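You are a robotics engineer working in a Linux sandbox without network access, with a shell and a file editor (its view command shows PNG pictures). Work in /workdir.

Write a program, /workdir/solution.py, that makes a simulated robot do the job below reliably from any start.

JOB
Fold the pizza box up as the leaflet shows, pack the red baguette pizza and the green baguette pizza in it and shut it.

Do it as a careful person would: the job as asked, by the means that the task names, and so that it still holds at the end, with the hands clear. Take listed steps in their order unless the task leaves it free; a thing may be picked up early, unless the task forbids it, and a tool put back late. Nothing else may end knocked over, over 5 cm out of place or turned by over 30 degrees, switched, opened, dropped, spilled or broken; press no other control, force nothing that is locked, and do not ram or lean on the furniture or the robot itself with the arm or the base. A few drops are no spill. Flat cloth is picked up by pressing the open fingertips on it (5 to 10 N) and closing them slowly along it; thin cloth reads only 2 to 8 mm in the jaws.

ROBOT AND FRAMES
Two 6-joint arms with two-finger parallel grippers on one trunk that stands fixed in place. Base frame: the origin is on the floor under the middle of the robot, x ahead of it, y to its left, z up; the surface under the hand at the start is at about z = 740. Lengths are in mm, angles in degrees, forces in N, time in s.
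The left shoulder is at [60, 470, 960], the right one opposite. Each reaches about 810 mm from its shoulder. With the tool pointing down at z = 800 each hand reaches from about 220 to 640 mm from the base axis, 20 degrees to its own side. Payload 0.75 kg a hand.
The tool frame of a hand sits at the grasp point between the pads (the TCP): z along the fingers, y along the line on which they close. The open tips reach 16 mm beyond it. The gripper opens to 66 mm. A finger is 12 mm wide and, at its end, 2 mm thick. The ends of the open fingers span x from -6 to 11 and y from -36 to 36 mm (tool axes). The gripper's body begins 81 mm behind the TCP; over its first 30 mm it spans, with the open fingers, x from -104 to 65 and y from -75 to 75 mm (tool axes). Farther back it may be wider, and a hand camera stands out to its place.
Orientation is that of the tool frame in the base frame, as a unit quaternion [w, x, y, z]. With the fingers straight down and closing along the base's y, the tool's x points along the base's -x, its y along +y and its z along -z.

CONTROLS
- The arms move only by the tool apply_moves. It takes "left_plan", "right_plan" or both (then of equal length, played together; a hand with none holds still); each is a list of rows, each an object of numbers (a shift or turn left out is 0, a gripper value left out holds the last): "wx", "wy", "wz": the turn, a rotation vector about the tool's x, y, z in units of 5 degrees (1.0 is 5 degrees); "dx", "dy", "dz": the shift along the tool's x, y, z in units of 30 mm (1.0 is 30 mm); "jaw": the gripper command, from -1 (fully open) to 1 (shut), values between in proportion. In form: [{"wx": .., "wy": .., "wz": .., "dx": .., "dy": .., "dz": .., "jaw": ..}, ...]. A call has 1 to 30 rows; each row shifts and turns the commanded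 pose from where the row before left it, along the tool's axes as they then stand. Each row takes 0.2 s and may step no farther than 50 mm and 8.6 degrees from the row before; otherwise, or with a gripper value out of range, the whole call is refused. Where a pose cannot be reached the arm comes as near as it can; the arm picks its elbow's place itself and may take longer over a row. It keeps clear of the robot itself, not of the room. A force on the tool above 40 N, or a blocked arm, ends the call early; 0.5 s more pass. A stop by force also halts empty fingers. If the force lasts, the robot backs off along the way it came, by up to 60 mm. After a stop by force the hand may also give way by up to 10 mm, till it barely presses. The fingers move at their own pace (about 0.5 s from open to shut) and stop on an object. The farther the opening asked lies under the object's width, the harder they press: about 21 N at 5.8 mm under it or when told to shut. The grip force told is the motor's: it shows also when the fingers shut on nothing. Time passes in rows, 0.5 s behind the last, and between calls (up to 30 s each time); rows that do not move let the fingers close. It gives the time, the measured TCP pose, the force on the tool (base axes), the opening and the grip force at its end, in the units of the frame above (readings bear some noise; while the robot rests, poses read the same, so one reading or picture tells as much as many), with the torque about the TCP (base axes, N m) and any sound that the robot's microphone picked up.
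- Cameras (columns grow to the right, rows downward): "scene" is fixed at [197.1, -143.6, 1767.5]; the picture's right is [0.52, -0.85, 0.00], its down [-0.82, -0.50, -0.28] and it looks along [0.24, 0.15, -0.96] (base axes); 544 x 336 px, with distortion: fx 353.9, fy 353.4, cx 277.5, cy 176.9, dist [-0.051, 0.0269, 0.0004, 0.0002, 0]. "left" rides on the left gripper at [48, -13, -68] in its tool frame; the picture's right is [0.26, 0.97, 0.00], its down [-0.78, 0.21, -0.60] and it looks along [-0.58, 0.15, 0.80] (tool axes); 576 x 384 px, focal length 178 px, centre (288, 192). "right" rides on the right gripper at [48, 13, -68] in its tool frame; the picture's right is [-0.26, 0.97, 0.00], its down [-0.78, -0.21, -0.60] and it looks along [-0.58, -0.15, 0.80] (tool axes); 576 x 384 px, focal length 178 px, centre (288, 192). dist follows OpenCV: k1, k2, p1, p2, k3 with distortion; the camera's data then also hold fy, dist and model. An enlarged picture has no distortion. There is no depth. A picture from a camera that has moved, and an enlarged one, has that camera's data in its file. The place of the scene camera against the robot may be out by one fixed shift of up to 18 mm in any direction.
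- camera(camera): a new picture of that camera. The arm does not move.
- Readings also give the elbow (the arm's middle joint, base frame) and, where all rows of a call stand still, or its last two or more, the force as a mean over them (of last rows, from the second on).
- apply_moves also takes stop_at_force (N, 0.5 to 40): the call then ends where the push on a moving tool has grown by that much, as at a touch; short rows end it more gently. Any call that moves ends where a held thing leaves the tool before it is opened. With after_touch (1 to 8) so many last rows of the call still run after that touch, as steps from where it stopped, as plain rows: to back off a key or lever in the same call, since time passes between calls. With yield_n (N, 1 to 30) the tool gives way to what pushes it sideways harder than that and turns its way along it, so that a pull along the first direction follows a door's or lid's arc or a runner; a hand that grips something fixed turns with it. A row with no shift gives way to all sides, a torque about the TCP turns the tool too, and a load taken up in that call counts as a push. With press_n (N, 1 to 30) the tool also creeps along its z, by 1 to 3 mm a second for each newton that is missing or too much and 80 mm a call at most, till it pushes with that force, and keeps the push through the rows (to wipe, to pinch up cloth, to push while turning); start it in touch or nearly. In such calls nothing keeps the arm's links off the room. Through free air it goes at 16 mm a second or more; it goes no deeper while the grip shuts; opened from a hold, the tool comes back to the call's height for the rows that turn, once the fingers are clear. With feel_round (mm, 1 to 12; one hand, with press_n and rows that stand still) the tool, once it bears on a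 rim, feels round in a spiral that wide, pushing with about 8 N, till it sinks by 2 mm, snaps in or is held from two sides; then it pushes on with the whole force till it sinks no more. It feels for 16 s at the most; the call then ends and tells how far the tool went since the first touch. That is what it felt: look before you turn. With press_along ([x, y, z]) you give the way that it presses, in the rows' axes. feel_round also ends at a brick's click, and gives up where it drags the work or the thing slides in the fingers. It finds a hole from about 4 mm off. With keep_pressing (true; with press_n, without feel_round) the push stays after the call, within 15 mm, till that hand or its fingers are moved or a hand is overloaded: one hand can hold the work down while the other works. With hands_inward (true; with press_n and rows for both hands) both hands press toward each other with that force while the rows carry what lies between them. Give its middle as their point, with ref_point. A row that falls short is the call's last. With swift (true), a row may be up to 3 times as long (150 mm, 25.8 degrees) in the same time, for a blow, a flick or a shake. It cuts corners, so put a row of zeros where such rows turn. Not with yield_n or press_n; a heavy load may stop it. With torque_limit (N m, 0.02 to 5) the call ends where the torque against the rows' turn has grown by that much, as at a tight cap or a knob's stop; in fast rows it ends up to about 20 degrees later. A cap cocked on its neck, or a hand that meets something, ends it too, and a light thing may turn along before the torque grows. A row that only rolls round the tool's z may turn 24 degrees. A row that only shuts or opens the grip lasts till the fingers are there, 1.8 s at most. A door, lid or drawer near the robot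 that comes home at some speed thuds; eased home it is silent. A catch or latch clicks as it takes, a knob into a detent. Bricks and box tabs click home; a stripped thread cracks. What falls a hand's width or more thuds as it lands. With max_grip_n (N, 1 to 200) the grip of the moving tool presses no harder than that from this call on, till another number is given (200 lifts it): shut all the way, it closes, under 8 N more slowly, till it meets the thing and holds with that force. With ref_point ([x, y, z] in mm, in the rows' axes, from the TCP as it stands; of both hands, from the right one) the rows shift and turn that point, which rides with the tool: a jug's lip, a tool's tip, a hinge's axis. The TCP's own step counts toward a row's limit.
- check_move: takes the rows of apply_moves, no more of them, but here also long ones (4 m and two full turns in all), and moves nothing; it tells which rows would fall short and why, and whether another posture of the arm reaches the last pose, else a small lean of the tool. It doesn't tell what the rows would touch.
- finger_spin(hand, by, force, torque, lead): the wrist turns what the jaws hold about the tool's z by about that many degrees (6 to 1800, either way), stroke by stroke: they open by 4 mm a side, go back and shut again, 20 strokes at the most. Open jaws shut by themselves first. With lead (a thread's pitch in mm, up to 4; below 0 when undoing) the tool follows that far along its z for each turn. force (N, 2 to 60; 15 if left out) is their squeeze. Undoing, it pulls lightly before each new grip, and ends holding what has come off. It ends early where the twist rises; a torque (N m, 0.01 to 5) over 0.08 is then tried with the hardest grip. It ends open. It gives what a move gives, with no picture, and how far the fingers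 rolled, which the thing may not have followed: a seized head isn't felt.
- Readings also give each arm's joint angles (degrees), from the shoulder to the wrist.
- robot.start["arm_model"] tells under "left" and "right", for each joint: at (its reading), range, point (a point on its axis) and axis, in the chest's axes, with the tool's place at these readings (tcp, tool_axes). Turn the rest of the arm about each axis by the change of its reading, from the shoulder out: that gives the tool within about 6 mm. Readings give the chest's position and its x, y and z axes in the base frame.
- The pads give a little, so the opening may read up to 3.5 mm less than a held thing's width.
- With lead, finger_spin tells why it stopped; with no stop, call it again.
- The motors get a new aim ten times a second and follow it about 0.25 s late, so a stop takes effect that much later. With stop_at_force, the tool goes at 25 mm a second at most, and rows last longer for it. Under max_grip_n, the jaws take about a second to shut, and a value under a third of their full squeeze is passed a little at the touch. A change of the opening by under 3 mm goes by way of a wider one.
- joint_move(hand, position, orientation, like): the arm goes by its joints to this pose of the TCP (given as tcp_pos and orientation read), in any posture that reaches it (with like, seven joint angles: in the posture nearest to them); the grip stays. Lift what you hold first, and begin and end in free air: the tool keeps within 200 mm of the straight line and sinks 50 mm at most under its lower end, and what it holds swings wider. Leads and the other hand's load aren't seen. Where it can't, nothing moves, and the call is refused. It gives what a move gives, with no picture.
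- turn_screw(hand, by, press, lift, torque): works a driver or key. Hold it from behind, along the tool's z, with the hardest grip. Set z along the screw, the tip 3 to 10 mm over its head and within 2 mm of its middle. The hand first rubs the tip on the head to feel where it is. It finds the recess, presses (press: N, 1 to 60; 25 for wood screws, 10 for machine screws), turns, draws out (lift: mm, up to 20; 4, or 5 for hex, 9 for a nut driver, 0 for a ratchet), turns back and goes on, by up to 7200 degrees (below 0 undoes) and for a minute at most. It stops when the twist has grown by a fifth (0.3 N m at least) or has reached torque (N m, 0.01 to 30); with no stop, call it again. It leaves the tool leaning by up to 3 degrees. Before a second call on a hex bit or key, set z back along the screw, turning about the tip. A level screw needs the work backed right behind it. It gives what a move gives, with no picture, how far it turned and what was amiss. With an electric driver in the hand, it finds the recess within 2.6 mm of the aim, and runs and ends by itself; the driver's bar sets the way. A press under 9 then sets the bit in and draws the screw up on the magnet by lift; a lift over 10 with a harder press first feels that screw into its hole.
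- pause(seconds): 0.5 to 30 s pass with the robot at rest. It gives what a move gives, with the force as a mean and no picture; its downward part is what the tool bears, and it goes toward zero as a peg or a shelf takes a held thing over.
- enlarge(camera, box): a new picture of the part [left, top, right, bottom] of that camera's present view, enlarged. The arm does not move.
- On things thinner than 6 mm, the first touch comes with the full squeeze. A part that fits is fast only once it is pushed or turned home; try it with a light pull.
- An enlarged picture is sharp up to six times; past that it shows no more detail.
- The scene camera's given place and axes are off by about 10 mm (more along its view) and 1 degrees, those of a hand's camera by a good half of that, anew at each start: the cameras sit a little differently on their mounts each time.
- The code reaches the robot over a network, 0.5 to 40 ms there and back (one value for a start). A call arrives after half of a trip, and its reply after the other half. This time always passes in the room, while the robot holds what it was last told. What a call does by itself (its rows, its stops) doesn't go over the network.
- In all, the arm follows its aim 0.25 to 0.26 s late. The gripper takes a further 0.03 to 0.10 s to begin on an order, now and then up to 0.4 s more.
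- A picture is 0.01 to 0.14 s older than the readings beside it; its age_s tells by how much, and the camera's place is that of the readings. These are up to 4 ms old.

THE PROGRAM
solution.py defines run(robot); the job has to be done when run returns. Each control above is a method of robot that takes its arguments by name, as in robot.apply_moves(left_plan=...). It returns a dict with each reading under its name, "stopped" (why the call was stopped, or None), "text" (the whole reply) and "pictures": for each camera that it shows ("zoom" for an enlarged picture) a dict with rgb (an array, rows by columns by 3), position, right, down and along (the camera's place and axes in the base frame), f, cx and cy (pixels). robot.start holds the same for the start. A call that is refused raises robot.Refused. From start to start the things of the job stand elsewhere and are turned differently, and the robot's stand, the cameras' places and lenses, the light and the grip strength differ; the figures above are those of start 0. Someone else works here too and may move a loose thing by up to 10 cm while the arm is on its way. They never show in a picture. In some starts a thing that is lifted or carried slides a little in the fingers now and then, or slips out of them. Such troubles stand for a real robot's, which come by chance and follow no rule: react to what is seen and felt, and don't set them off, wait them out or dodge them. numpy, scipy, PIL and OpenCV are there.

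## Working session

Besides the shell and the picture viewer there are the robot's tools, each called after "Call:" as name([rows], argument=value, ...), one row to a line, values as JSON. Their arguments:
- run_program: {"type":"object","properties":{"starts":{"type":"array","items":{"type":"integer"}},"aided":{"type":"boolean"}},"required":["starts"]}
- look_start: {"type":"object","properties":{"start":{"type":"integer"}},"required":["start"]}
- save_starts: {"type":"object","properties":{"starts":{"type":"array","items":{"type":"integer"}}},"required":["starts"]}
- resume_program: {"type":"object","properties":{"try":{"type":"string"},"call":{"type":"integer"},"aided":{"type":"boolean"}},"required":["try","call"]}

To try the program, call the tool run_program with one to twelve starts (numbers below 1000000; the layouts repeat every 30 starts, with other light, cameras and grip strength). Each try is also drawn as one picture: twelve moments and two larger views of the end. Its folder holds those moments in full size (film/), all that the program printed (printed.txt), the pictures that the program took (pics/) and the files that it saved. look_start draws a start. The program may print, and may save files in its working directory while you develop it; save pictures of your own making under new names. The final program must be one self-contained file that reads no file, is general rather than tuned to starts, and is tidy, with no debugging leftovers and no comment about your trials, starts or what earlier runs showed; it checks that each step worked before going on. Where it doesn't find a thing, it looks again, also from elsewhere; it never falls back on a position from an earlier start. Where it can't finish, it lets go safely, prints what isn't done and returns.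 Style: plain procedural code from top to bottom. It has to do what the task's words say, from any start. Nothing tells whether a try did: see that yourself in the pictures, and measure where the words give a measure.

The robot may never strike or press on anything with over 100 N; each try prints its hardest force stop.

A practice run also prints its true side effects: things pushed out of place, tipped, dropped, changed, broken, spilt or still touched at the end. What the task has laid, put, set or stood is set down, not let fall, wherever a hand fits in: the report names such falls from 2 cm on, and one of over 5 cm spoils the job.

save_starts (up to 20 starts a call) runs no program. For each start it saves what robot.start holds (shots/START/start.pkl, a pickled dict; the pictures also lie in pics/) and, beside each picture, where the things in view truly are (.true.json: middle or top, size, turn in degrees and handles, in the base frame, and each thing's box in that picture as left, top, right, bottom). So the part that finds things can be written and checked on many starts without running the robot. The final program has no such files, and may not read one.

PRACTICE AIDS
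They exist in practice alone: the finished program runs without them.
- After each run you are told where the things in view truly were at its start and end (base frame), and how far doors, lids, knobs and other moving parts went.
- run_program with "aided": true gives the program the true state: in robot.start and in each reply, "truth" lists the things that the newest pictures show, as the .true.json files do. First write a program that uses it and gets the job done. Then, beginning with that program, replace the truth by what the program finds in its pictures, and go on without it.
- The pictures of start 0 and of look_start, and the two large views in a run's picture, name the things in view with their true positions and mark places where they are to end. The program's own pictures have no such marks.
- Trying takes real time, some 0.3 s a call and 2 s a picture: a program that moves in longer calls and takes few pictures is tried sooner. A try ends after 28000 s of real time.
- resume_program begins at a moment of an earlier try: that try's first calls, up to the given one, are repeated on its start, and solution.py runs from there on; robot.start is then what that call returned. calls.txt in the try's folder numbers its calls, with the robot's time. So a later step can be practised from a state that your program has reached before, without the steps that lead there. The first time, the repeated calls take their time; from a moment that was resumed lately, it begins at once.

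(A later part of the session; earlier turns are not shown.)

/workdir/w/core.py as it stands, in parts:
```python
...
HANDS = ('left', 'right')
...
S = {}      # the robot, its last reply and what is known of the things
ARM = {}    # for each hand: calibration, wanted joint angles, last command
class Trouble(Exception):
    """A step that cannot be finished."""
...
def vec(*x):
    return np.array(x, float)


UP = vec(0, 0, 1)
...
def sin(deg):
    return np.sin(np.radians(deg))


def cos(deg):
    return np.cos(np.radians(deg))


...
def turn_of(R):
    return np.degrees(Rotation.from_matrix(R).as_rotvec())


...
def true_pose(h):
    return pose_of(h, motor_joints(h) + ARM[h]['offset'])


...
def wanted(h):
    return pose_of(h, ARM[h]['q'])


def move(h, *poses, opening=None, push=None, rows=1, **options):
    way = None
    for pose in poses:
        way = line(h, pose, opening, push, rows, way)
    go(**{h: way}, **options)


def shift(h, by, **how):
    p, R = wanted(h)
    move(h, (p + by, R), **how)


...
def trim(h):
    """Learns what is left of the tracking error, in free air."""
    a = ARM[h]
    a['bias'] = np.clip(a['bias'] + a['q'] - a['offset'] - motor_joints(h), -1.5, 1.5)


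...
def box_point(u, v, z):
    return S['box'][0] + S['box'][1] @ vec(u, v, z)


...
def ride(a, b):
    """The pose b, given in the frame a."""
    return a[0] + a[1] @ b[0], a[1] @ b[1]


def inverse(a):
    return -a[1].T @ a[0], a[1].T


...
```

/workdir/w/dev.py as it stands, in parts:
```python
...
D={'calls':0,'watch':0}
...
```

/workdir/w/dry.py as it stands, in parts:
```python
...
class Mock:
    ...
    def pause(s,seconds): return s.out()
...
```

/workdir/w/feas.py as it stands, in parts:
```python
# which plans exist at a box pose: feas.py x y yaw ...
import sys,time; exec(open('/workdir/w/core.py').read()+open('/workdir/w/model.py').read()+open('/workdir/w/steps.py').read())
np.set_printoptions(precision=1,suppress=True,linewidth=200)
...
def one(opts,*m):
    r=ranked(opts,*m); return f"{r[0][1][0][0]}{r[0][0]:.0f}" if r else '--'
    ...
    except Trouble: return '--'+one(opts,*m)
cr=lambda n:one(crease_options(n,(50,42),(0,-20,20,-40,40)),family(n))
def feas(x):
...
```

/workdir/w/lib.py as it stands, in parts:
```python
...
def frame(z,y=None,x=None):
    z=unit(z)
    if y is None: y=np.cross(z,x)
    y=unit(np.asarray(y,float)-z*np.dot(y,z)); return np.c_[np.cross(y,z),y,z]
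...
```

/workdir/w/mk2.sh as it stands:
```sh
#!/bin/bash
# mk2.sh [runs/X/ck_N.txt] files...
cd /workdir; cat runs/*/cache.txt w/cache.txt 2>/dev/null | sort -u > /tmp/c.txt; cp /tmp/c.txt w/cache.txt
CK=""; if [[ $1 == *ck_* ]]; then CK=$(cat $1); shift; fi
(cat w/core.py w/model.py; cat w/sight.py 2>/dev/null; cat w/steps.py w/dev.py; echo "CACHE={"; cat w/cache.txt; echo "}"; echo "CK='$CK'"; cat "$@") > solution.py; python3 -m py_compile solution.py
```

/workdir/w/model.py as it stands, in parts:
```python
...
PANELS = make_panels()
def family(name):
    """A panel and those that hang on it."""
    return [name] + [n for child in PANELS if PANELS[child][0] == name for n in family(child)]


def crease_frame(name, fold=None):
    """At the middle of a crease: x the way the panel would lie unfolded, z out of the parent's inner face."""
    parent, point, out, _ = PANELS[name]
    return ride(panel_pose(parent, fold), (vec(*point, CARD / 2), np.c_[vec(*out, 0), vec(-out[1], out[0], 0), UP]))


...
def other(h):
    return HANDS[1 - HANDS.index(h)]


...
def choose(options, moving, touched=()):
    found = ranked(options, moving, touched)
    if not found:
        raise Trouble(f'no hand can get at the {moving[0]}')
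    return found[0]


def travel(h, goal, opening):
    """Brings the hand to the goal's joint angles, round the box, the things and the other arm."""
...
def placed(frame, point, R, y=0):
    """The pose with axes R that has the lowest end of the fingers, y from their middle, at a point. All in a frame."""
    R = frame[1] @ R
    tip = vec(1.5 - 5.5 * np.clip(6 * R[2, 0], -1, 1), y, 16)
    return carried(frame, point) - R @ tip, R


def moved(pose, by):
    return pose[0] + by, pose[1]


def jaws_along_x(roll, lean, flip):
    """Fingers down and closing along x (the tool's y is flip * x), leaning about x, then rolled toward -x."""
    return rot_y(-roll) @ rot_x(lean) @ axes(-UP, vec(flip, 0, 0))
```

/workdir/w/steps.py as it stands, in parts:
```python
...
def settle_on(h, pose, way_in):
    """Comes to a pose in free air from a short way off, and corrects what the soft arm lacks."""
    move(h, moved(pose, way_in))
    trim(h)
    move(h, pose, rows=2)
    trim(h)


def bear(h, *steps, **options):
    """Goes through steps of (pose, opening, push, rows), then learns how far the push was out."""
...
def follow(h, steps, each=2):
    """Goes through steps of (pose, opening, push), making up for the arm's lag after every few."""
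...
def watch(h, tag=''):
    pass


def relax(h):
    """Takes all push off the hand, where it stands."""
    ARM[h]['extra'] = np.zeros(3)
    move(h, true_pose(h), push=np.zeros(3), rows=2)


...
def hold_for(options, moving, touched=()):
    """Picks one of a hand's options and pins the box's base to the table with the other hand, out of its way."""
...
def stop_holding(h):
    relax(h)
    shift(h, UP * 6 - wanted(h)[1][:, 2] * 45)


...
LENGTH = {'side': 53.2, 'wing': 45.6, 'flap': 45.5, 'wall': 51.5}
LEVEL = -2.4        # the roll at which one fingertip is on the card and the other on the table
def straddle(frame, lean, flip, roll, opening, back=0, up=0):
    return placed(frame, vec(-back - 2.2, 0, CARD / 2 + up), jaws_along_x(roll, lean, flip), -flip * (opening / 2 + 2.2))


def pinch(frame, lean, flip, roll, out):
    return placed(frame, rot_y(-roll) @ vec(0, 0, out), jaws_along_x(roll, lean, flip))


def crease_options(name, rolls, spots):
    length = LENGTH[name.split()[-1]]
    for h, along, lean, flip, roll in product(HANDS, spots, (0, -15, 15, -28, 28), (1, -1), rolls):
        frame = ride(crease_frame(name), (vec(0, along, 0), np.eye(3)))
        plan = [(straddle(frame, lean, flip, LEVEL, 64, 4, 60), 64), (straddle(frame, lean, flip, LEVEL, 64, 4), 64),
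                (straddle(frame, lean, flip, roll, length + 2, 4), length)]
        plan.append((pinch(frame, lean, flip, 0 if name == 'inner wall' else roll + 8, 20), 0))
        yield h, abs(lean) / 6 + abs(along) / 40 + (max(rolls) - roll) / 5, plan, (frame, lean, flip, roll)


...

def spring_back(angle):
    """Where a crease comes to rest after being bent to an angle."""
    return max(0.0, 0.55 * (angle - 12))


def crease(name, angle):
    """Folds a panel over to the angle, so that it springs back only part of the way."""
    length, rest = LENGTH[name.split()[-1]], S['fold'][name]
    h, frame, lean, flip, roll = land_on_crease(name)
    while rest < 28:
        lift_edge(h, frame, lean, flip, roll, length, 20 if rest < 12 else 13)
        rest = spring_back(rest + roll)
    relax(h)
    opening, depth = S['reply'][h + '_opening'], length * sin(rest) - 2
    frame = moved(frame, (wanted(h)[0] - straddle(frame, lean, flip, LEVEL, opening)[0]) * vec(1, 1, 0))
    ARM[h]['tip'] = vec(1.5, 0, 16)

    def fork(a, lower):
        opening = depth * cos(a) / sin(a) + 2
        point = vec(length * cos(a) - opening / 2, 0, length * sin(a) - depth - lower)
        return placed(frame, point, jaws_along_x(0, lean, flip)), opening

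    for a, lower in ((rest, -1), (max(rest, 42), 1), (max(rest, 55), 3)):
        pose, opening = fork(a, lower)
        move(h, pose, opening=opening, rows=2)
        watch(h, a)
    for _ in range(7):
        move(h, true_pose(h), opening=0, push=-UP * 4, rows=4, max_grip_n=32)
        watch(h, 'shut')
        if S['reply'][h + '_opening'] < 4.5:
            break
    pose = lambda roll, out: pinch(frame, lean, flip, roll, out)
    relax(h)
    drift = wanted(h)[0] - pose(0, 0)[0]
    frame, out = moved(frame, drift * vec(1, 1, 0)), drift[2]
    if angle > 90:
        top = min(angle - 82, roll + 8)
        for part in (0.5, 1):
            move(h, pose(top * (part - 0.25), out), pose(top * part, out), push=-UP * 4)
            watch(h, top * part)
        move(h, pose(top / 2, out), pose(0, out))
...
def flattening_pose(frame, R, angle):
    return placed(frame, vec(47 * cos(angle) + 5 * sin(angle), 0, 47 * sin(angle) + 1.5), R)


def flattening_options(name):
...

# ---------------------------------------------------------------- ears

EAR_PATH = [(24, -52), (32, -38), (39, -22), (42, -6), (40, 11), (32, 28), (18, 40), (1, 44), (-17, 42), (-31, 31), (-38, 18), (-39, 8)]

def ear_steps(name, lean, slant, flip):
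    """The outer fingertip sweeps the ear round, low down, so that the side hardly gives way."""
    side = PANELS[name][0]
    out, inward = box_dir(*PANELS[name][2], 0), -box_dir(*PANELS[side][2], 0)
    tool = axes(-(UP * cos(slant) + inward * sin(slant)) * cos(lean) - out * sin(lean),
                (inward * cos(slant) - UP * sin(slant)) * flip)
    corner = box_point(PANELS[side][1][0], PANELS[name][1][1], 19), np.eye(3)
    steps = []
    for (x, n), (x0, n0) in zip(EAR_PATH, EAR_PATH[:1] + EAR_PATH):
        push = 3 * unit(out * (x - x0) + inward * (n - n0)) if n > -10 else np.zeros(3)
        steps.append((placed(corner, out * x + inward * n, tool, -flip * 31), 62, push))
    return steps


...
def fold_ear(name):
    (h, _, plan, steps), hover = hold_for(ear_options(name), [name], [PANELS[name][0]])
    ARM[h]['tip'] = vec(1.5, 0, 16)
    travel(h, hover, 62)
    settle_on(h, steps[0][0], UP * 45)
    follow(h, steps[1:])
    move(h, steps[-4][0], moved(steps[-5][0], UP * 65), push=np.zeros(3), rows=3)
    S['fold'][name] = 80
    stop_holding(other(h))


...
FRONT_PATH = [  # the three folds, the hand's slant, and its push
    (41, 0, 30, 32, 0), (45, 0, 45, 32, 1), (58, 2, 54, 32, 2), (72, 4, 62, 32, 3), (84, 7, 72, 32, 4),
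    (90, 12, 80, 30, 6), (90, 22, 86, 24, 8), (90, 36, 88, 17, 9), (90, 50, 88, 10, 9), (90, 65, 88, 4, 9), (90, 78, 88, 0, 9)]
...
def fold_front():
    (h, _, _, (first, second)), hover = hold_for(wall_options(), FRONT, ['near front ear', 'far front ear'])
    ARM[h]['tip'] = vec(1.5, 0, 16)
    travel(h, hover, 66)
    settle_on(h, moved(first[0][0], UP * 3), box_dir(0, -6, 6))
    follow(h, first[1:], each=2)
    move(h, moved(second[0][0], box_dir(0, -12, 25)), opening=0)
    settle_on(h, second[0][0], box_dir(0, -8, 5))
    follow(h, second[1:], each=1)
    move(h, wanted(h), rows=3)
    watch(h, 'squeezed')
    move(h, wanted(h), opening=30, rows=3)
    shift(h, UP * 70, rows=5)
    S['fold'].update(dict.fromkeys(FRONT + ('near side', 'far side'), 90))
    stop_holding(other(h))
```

```bash
cd /workdir
cat > w/e22.py <<'EOF'
def dwell(name,top,times):
    (h, _, _, (frame, R)), hover = hold_for(flattening_options(name), family(name))
    ARM[h]['tip'] = vec(1.5, 0, 16)
    travel(h, hover, 0)
    pose, normal = lambda a: flattening_pose(frame, R, a), lambda a: frame[1] @ vec(-sin(a), 0, cos(a))
    settle_on(h, pose(45), UP * 20)
    for t in times:
        ARM[h]['bias']*=0
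        D['watch']=0
        follow(h, [(pose(a), 0, normal(a) * (a - 45) / 11) for a in range(60, top+1, 15)], each=3)
        D['watch']=2
        watch(h,'in')
        for k in range(0,t,30): S['reply']=S['robot'].pause(seconds=min(30,t-k))
        watch(h,f'after {t}')
        move(h, pose(105), pose(75), pose(45),push=np.zeros(3))
        watch(h,'out')
        S['reply']=S['robot'].pause(seconds=20)
        watch(h,'later')
    shift(h,UP*50); stop_holding(other(h))
STEPS=[('',None,0)]*3+[('flat far',lambda:dwell('far side',135,[0,5,15,40,90]),2)]
EOF
w/mk2.sh runs/041_start22/ck_100.txt w/e22.py
```

```text
(no output)
```

Call:
resume_program(try="041_start22", call=100, aided=true)

```text
start 22: the program ran to its end; ended at 452 s after 64 calls; force stops 0; side effects: none; picture: runs/052_start22/film.png
truly, at the start (base frame, mm): pizza box middle [382.0, 96.0, 741.0], turned 2.0 degrees; red baguette pizza middle [612.0, -184.0, 761.0], turned -52.0 degrees; pizza box inside top [382.0, 98.0, 743.0], turned 2.0 degrees; green baguette pizza middle [573.0, -129.0, 761.0], turned -57.0 degrees; pizza box left back ear middle [260.0, 215.0, 741.0], turned to 0.0 degrees (shut 90.0, open 0.0); pizza box left side middle [264.0, 92.0, 741.0], turned to -0.0 degrees (shut 90.0, open 0.0); pizza box back wall middle [378.0, 219.0, 741.0], turned to -0.0 degrees (shut 90.0, open 0.0); pizza box left lid wing middle [267.0, 337.0, 741.0], turned to 0.0 degrees (shut 90.0, open 0.0); pizza box lid middle [375.0, 337.0, 741.0], turned to 0.0 degrees (shut 90.0, open 0.0); pizza box right back ear middle [496.0, 222.0, 741.0], turned to 0.0 degrees (shut 90.0, open 0.0); pizza box right side middle [500.0, 99.0, 741.0], turned to 0.0 degrees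 (shut 90.0, open 0.0); pizza box left front ear middle [267.0, -30.0, 741.0], turned to -0.0 degrees (shut 90.0, open 0.0); pizza box front wall middle [385.0, -27.0, 741.0], turned to -0.0 degrees (shut 90.0, open 0.0); pizza box wall top middle [386.0, -57.0, 741.0], turned to -0.0 degrees (shut 90.0, open 0.0); pizza box right lid wing middle [483.0, 344.0, 741.0], turned to 0.0 degrees (shut 90.0, open 0.0); pizza box inner wall middle [387.0, -87.0, 741.0], turned to -0.0 degrees (shut 90.0, open 0.0)
truly, at the end (base frame, mm): pizza box middle [382.0, 111.0, 741.0], turned 5.0 degrees; red baguette pizza middle [612.0, -184.0, 761.0], turned -52.0 degrees; pizza box inside top [381.0, 112.0, 743.0], turned 5.0 degrees; green baguette pizza middle [573.0, -129.0, 761.0], turned -57.0 degrees; red napkin middle [386.0, -402.0, 757.0], its own corners [[403.0, -472.0, 741.0], [484.0, -377.0, 764.0], [423.0, -279.0, 741.0], [307.0, -412.0, 741.0]], 34% lying open; pizza box lid flap middle [353.0, 464.0, 742.0], turned to 0.0 degrees (shut 90.0, open 0.0); pizza box lid middle [362.0, 351.0, 741.0], turned to 0.0 degrees (shut 90.0, open 0.0); pizza box left lid wing middle [254.0, 346.0, 742.0], turned to 0.3 degrees (shut 90.0, open 0.0); pizza box right lid wing middle [470.0, 363.0, 742.0], turned to 0.2 degrees (shut 90.0, open 0.0); pizza box left back ear middle [271.0, 225.0, 766.0], turned to -0.9 degrees (shut 90.0, open 0.0); pizza box back wall middle [372.0, 234.0, 741.0], turned to -0.0 degrees (shut 90.0, open 0.0); pizza box right back ear middle [467.0, 241.0, 768.0], turned to -1.2 degrees (shut 90.0, open 0.0); brown pot lid middle [441.0, 652.0, 747.0], turned 90.0 degrees; yellow dish cloth middle [614.0, -403.0, 754.0], its own corners [[714.0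, -404.0, 751.0], [663.0, -365.0, 741.0], [511.0, -377.0, 741.0], [633.0, -517.0, 742.0]], 37% lying open; blue pot lid middle [536.0, 652.0, 747.0], turned 90.0 degrees; pizza box left side middle [281.0, 103.0, 766.0], turned to 69.1 degrees (shut 90.0, open 0.0)
truly, parts that move: pizza box left back ear turns from 90 (shut) to 0 (open) degrees: 0 at the start, -1.2 to 0 on the way, -0.9 at the end; pizza box left side turns from 90 (shut) to 0 (open) degrees: -0 at the start, -0 to 69.4 on the way, 69.1 at the end; pizza box back wall turns from 90 (shut) to 0 (open) degrees: -0 at the start, -0.1 to -0 on the way, -0 at the end; pizza box left lid wing turns from 90 (shut) to 0 (open) degrees: 0 at the start, 0 to 0.5 on the way, 0.3 at the end; pizza box lid turns from 90 (shut) to 0 (open) degrees: 0 at the start, 0 to 0.1 on the way, 0 at the end; pizza box right back ear turns from 90 (shut) to 0 (open) degrees: 0 at the start, -8 to 0 on the way, -1.2 at the end; pizza box right side turns from 90 (shut) to 0 (open) degrees: 0 at the start, 0 to 138.5 on the way, 81.8 at the end; pizza box left front ear turns from 90 (shut) to 0 (open) degrees: -0 at the start, -1.2 to -0 on the way, -0.9 at the end
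  r holds -51,-54,3 e 1,0,2 f -1,2,20 o 0,19 ns=69 fs=69
  l in 63,40,37 e -1,0,-1 f 9,-3,3 o 0,20 fs=138 ffe=-5 fbe=-5
  l after 0 63,40,37 e -1,0,-1 f 9,-3,3 o 0,20 
  l out 132,41,39 e -3,-1,-3 f -3,2,0 o 0,20 fs=73 ffe=-0 fbe=-0
  l later 133,40,39 e -5,0,-2 f -2,1,0 o 0,21 
  l in 62,40,37 e 0,0,0 f 9,-4,3 o 0,20 fs=137 ffe=-4 fbe=-4
  l after 5 61,40,36 e 1,0,0 f 7,-2,3 o 0,20 ffe=-8 fbe=-8
  l out 132,44,40 e -4,-4,-4 f -4,2,0 o 0,20 fs=81 ffe=-0 fbe=-0
  l later 134,44,39 e -6,-4,-3 f -1,1,2 o 0,21 
  l in 62,39,36 e -1,0,0 f 8,-3,3 o 0,20 fs=137 ffe=-4 fbe=-4
  l after 15 61,40,35 e 1,0,1 f 6,0,2 o 0,20 ffe=-7 fbe=-7
  l out 134,45,41 e -5,-5,-5 f -2,2,1 o 0,20 fs=82 ffe=-0 fbe=-0
  l later 135,44,41 e -7,-4,-5 f 0,1,1 o 0,20 
  l in 62,39,35 e 0,1,1 f 9,-4,2 o 0,21 fs=137 ffe=-3 fbe=-3
  l after 40 59,41,35 e 3,-1,1 f 5,0,1 o 0,20 ffe=-6 fbe=-6
  l out 134,43,40 e -5,-3,-4 f -2,3,0 o 0,21 fs=82 ffe=-1 fbe=-1
  l later 136,42,40 e -7,-2,-4 f -2,1,0 o 0,20 
  l in 62,40,33 e 0,0,3 f 6,-3,1 o 0,20 fs=136
  l after 90 59,42,35 e 3,-2,1 f 4,0,0 o 0,21 ffe=-2 fbe=-2
  l out 134,43,43 e -6,-3,-7 f -5,2,1 o 0,20 fs=82
  l later 136,43,43 e -8,-3,-7 f -1,1,1 o 0,20 
LOOK flat far 163 [382, 111, 741] 5.0 ns=69 fs=82?
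  [ck step 4 call 164]
```

```bash
cd /workdir
python3 - <<'EOF'
s=open('/workdir/w/steps.py').read()
a=s.index("def crease_options"); b=s.index("# ---------------------------------------------------------------- ears")
new='''def spring_back(angle):
    """Where a crease comes to rest after being held at an angle for some seconds."""
    return max(0.0, 0.6 * (angle - 6))


def length_of(name):
    return LENGTH[name.split()[-1]]


def spots_on(name, spots):
    """Both hands, and frames along a crease, each with the leans and flips that a hand may take there."""
    for h, along, lean, flip in product(HANDS, spots, (0, -15, 15, -28, 28), (1, -1)):
        yield h, abs(lean) / 6 + abs(along) / 40, (ride(crease_frame(name), (vec(0, along, 0), np.eye(3))), lean, flip)


def lifting_options(name):
    for (h, cost, spot), roll in product(spots_on(name, (0, -20, 20, -40, 40)), (48, 41, 34)):
        plan = [(straddle(*spot, LEVEL, 64, 4, 60), 64), (straddle(*spot, LEVEL, 64, 4), 64),
                (straddle(*spot, roll, length_of(name) + 2, 4), length_of(name))]
        yield h, cost + (48 - roll) / 4, plan, (spot, roll)


def stroke(h, spot, roll, length, squeeze):
    """Grips the edge, rolls it up, holds it there for a while and lets it spring back."""
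    opening, push = S['reply'][h + '_opening'], -UP * (0.7 * squeeze + 11) - spot[0][1][:, 0] * 0.35 * squeeze
    pose = lambda roll, opening: straddle(*spot, roll, opening, 4)
    bear(h, (pose(LEVEL, opening), None, push, 2))
    watch(h, 'press')
    bear(h, (pose(LEVEL, length + 2), 0, push, 8), max_grip_n=squeeze)
    watch(h, 'grip')
    for angle in (8, roll * 0.45, roll * 0.75, roll):
        opening = S['reply'][h + '_opening']
        if opening < length - 16:
            raise Trouble('the edge slipped out of the fingers')
        bear(h, (pose(angle, opening), None, push, 5))
        watch(h, angle)
    dwell(5)
    opening, wide, push = S['reply'][h + '_opening'], min(65.5, length + 9), -UP * 12
    bear(h, (pose(roll, opening), None, push, 1), (pose(roll, wide), None, push, 1), (pose(roll, wide), wide, push, 1),
         (pose(LEVEL, wide), None, push, 1), max_grip_n=200)
    watch(h, 'back')


def lift(name):
    """Gets a flat panel far enough off the table to be taken between the fingers."""
    _, (h, _, _, (spot, roll)), _, hover = choose(lifting_options(name), family(name))
    length, opening = length_of(name), min(65.5, length_of(name) + 11)
    ARM[h]['tip'] = vec(1.5, -spot[2] * 27, 16)
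    travel(h, hover, opening)
    pose = straddle(*spot, LEVEL, opening, 4)
    settle_on(h, moved(pose, UP * 3), UP * 5)
    bear(h, (pose, None, -UP * 2, 2), (pose, None, -UP * 13, 2))
    watch(h, f'landed {spot[1:]} {roll}')
    while S['fold'][name] < 33:
        stroke(h, spot, roll, length, 20 if S['fold'][name] < 12 else 13)
        S['fold'][name] = spring_back(S['fold'][name] + roll + 2)
    relax(h)
    shift(h, UP * 75)


# ---------------------------------------------------------------- holding a standing panel

def fork(spot, name, angle, depth):
    """The pose and the opening that have one finger at a leaning panel's edge and the other on its inner face."""
    opening = depth * abs(cos(angle)) / sin(angle) + 3
    point = vec(length_of(name) * cos(angle) - depth * cos(angle) / sin(angle) / 2, 0, length_of(name) * sin(angle) - depth)
    return placed(spot[0], point, jaws_along_x(0, *spot[1:])), opening


def depth_of(name):
    return min(25, length_of(name) * sin(S['fold'][name]) - 3)


def grab_plan(spot, name):
    pose = fork(spot, name, S['fold'][name], depth_of(name))[0]
    return [(moved(pose, UP * 50), 66), (pose, 66), (pinch(*spot, 0, length_of(name) - 25), 0)]


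def grab(h, spot, name, hover):
    """Closes the fingers on a panel, which stands it upright. Gives the spot anew and the fingertips' height on it."""
    rest, depth = S['fold'][name], depth_of(name)
    pose, opening = fork(spot, name, rest, depth)
    ARM[h]['tip'] = vec(1.5, 0, 16)
    travel(h, hover, min(66, opening + 28))
    settle_on(h, pose, UP * (depth + 8))
    for angle in np.arange(rest + 6, 84, 14):
        pose, opening = fork(spot, name, angle, depth + (angle - rest) / 25)
        move(h, pose, opening=opening, rows=2)
        watch(h, angle)
    for _ in range(6):
        move(h, true_pose(h), opening=0, push=-UP * 4, rows=5, max_grip_n=32)
        watch(h, 'shut')
        if S['reply'][h + '_opening'] < 4:
            break
    if not 0.8 < S['reply'][h + '_opening'] < 8:
        raise Trouble(f'the fingers did not shut on the {name}')
    relax(h)
    drift = wanted(h)[0] - pinch(*spot, 0, 0)[0]
    return (moved(spot[0], drift * vec(1, 1, 0)), *spot[1:]), drift[2]


def let_go(h, name, outward):
    aside = outward * max(0, length_of(name) * cos(S['fold'][name]) - 26)
    shift(h, aside, opening=66, push=np.zeros(3), rows=4, max_grip_n=200)
    shift(h, UP * 55)


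def bending_options(name, angle):
    for h, cost, spot in spots_on(name, (0, -20, 20, -40, 40)):
        yield h, cost, grab_plan(spot, name) + [(pinch(*spot, min(angle - 90, 48), 25), 0)], spot


def bend(name, angle):
    """Holds a panel folded over to the angle, so that it springs back only part of the way."""
    _, (h, _, _, spot), _, hover = choose(bending_options(name, angle), family(name))
    spot, out = grab(h, spot, name, hover)
    top = min(angle - 90, np.degrees(np.arctan2(out + 85, 76)))
    for part in (0.5, 0.9, 1):
        move(h, pinch(*spot, top * (part - 0.2), out), pinch(*spot, top * part, out), push=-UP * 5)
        trim(h) if part < 1 else dwell(9)
        watch(h, f'roll {top * part:.0f}')
    move(h, pinch(*spot, top / 2, out), pinch(*spot, 0, out))
    S['fold'][name] = max(S['fold'][name], spring_back(90 + top))
    let_go(h, name, spot[0][1][:, 0])


def drag_options(goal):
    for name in ('near side', 'far side'):
        for h, cost, spot in spots_on(name, (0, -40, 40)) if S['fold'][name] > 50 else ():
            plan = grab_plan(spot, name)
            there = ride(goal, ride(inverse(S['box']), plan[-1][0]))
            yield h, cost, plan + [(there, 0), (moved(there, UP * 55), 66)], (spot, name)


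def drag(goal):
    """Takes the box by a standing side and slides it to a new place."""
    _, (h, _, _, (spot, name)), _, hover = choose(drag_options(goal), list(PANELS))
    there = ride(goal, ride(inverse(S['box']), pinch(*spot, 0, grab(h, spot, name, hover)[1])))
    size = max(np.linalg.norm(there[0] - wanted(h)[0]) / 10, np.linalg.norm(turn_of(wanted(h)[1].T @ there[1])) / 2)
    move(h, moved(wanted(h), UP * 3), moved(there, UP * 3), rows=2 + int(size / 2))
    trim(h)
    move(h, there, rows=2)
    S['box'] = goal
    let_go(h, name, np.zeros(3))


'''
s=s[:a]+new+s[b:]
s=s.replace("def relax(h):",'''def dwell(seconds):
    S['reply'] = S['robot'].pause(seconds=seconds)


def relax(h):''')
s=s.replace("EAR_PATH = [(24, -52), (32, -38), (39, -22), (42, -6), (40, 11), (32, 28), (18, 40), (1, 44), (-17, 42), (-31, 31), (-38, 18), (-39, 8)]","EAR_PATH = [(42, -26), (42, -14), (42, -2), (40, 13), (32, 28), (18, 40), (1, 44), (-15, 42), (-26, 36), (-34, 28), (-38, 22)]")
s=s.replace("""    move(h, steps[-4][0], moved(steps[-5][0], UP * 65), push=np.zeros(3), rows=3)
    S['fold'][name] = 80""","""    dwell(6)
    watch(h, 'held')
    move(h, steps[-4][0], moved(steps[-5][0], UP * 65), push=np.zeros(3), rows=3)
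    S['fold'][name] = 85""")
s=s.replace("corner = box_point(PANELS[side][1][0], PANELS[name][1][1], 19)","corner = box_point(PANELS[side][1][0], PANELS[name][1][1], 17)")
s=s.replace("    follow(h, first[1:], each=2)\n","    follow(h, first[1:-4], each=2)\n    dwell(4)\n    follow(h, first[-4:], each=4)\n")
s=s.replace("(41, 0, 30, 32, 0), (45, 0, 45, 32, 1), (58, 2, 54, 32, 2), (72, 4, 62, 32, 3), (84, 7, 72, 32, 4),","(48, 0, 36, 32, 0), (53, 0, 50, 32, 1), (64, 2, 58, 32, 2), (75, 4, 65, 32, 3), (85, 7, 73, 32, 4),")
open('/workdir/w/steps.py','w').write(s)
f=open('/workdir/w/feas.py').read()
f=f.replace("cr=lambda n:one(crease_options(n,(50,42),(0,-20,20,-40,40)),family(n))","""def cr(n):
    a=one(lifting_options(n),family(n)); S['fold'][n]=38
    return a+'/'+one(bending_options(n,90 if n=='inner wall' else 145),family(n))""").replace("F[n]=68","F[n]=84")
open('/workdir/w/feas.py','w').write(f)
EOF
python3 w/feas.py 382 96 2 400 104 0 400 60 0 400 150 0 400 190 0
```

```text
[382.0, 96.0, 2.0] fs:l11/l12 ns:l7/l11 fb:l11 nb:l10 ff:r10 nf:r11 edge:r1/r12 wall:r11 far:l10/l10 nea:l2/l12 fla:l12/l12
[400.0, 104.0, 0.0] fs:l9/l11 ns:l12/l11 fb:l11 nb:l10 ff:r9 nf:r11 edge:r-3/r12 wall:r8 far:l10/l10 nea:l12/l12 fla:l12/l12
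[400.0, 60.0, 0.0] fs:l1/l4 ns:l11/l8 fb:l11 nb:l10 ff:r11 nf:r10 edge:r1/r12 wall:r11 far:l10/l10 nea:l12/l12 fla:l12/l12
[400.0, 150.0, 0.0] fs:l11/l12 ns:l12/l12 fb:l10 nb:l10 ff:r3 nf:r11 edge:l-3/r12 wall:r-1 far:l8/l8 nea:l11/l12 fla:l12/l12
[400.0, 190.0, 0.0] fs:l11/l12 ns:l12/l12 fb:l8 nb:l8 ff:r-5 nf:r8 edge:l6/l12 wall:---- far:l7/l7 nea:l10/l12 fla:l12/l12
12.508824825286865
```

```bash
cd /workdir; ls -la w; ls runs | tail -5
```

```text
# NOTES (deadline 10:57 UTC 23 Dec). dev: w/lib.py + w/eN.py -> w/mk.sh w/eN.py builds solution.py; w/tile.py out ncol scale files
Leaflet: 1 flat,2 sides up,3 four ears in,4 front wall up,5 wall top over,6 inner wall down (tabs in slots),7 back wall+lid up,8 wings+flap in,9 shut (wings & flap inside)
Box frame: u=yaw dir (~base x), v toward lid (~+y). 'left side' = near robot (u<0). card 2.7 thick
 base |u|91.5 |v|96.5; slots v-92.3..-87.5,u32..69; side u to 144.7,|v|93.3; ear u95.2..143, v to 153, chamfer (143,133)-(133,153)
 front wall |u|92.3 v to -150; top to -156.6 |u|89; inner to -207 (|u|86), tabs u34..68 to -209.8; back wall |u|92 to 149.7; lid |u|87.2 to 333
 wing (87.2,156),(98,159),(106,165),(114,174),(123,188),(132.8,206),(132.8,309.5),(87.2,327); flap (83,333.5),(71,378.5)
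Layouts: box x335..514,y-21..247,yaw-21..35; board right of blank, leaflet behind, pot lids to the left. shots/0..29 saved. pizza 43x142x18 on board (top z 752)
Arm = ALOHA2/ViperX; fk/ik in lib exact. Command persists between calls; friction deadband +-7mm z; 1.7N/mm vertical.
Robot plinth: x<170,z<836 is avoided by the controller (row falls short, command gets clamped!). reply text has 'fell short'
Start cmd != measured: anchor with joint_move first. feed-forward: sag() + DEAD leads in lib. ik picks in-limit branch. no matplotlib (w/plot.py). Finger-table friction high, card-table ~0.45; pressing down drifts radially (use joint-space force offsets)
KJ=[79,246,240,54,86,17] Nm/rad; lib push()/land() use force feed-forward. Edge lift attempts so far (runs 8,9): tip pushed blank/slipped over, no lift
w/dry.py START = kinematic dry run of solution.py (catches reach errors). Friction lift on the edge is unreliable (run 18: only 1 of 7; tip climbs as lateral force grows)
Run 19: friction lift WORKS 12/12 with inner face of open finger, tilt 8-22deg (ramp), N=12, land with Fz=-5, IF the tip's LOW corner leads (y-tilt 0, or y-tilt with yaw 15 so low corner touches first). Slip = tip jumps inward (detect by reading). Lift force ~4N at 9deg.
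total 10688
drwxr-xr-x 2 agent agent    4096 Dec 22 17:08 .
drwxr-xr-x 8 agent agent    4096 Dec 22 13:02 ..
-rw-r--r-- 1 agent agent    1825 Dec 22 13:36 bun.py
-rw-r--r-- 1 agent agent     876 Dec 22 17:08 cache.txt
-rw-r--r-- 1 agent agent   21564 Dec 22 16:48 core.py
-rw-r--r-- 1 agent agent    6202 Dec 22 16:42 dev.py
-rw-r--r-- 1 agent agent    3069 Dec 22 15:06 dev_old.py
-rw-r--r-- 1 agent agent    3100 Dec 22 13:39 dry.py
-rw-r--r-- 1 agent agent    1601 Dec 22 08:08 e1.py
-rw-r--r-- 1 agent agent    1345 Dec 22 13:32 e10.py
-rw-r--r-- 1 agent agent     818 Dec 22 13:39 e11.py
-rw-r--r-- 1 agent agent    1217 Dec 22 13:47 e12.py
-rw-r--r-- 1 agent agent    1982 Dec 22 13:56 e13.py
-rw-r--r-- 1 agent agent    1454 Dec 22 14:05 e14.py
-rw-r--r-- 1 agent agent    1497 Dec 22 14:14 e15.py
-rw-r--r-- 1 agent agent    1602 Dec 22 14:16 e16.py
-rw-r--r-- 1 agent agent     104 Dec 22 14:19 e17.py
-rw-r--r-- 1 agent agent      78 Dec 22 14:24 e18.py
-rw-r--r-- 1 agent agent     533 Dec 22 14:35 e19.py
-rw-r--r-- 1 agent agent     378 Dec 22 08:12 e2.py
-rw-r--r-- 1 agent agent     514 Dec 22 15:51 e20.py
-rw-r--r-- 1 agent agent     195 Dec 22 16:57 e21.py
-rw-r--r-- 1 agent agent     917 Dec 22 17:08 e22.py
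-rw-r--r-- 1 agent agent    1564 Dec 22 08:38 e3.py
-rw-r--r-- 1 agent agent     909 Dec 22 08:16 e4.py
-rw-r--r-- 1 agent agent     951 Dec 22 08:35 e5.py
-rw-r--r-- 1 agent agent    2290 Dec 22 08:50 e6.py
-rw-r--r-- 1 agent agent    1621 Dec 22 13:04 e7.py
-rw-r--r-- 1 agent agent    2011 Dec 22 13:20 e8.py
-rw-r--r-- 1 agent agent    1438 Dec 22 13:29 e9.py
-rw-r--r-- 1 agent agent    1809 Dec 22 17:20 feas.py
-rw-r--r-- 1 agent agent    1164 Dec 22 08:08 geo.py
-rw-r--r-- 1 agent agent     623 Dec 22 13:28 lay.py
-rw-r--r-- 1 agent agent     552 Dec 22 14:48 lg.py
-rw-r--r-- 1 agent agent   12007 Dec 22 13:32 lib.py
-rw-r--r-- 1 agent agent 2473808 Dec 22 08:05 m0.png
-rw-r--r-- 1 agent agent 2483350 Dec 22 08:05 m1.png
-rw-r--r-- 1 agent agent 2555480 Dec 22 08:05 m2.png
-rwxr-xr-x 1 agent agent      92 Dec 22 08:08 mk.sh
-rwxr-xr-x 1 agent agent     413 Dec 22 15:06 mk2.sh
-rw-r--r-- 1 agent agent    8344 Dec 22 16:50 model.py
-rw-r--r-- 1 agent agent     911 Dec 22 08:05 mont.py
-rw-r--r-- 1 agent agent    1014 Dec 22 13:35 ov.py
-rw-r--r-- 1 agent agent    1248 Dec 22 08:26 plot.py
-rw-r--r-- 1 agent agent    5918 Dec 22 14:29 prim.py
-rw-r--r-- 1 agent agent  992852 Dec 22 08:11 rect0.png
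-rw-r--r-- 1 agent agent   15107 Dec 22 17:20 steps.py
-rw-r--r-- 1 agent agent  487685 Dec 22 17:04 t.png
-rw-r--r-- 1 agent agent    1028 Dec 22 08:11 t1.py
-rw-r--r-- 1 agent agent 1663082 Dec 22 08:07 t2.png
-rw-r--r-- 1 agent agent    2430 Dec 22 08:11 t2.py
-rw-r--r-- 1 agent agent     595 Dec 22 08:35 t3.py
-rw-r--r-- 1 agent agent    1237 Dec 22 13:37 t4.py
-rw-r--r-- 1 agent agent     813 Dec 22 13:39 t5.py
-rw-r--r-- 1 agent agent     887 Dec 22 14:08 t6.py
-rw-r--r-- 1 agent agent    1996 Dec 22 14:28 t7.py
-rw-r--r-- 1 agent agent     628 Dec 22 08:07 tile.py
-rw-r--r-- 1 agent agent     850 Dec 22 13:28 top.py
-rw-r--r-- 1 agent agent    3554 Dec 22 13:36 vis.py
048_start22
049_start22
050_start22
051_start22
052_start22
```

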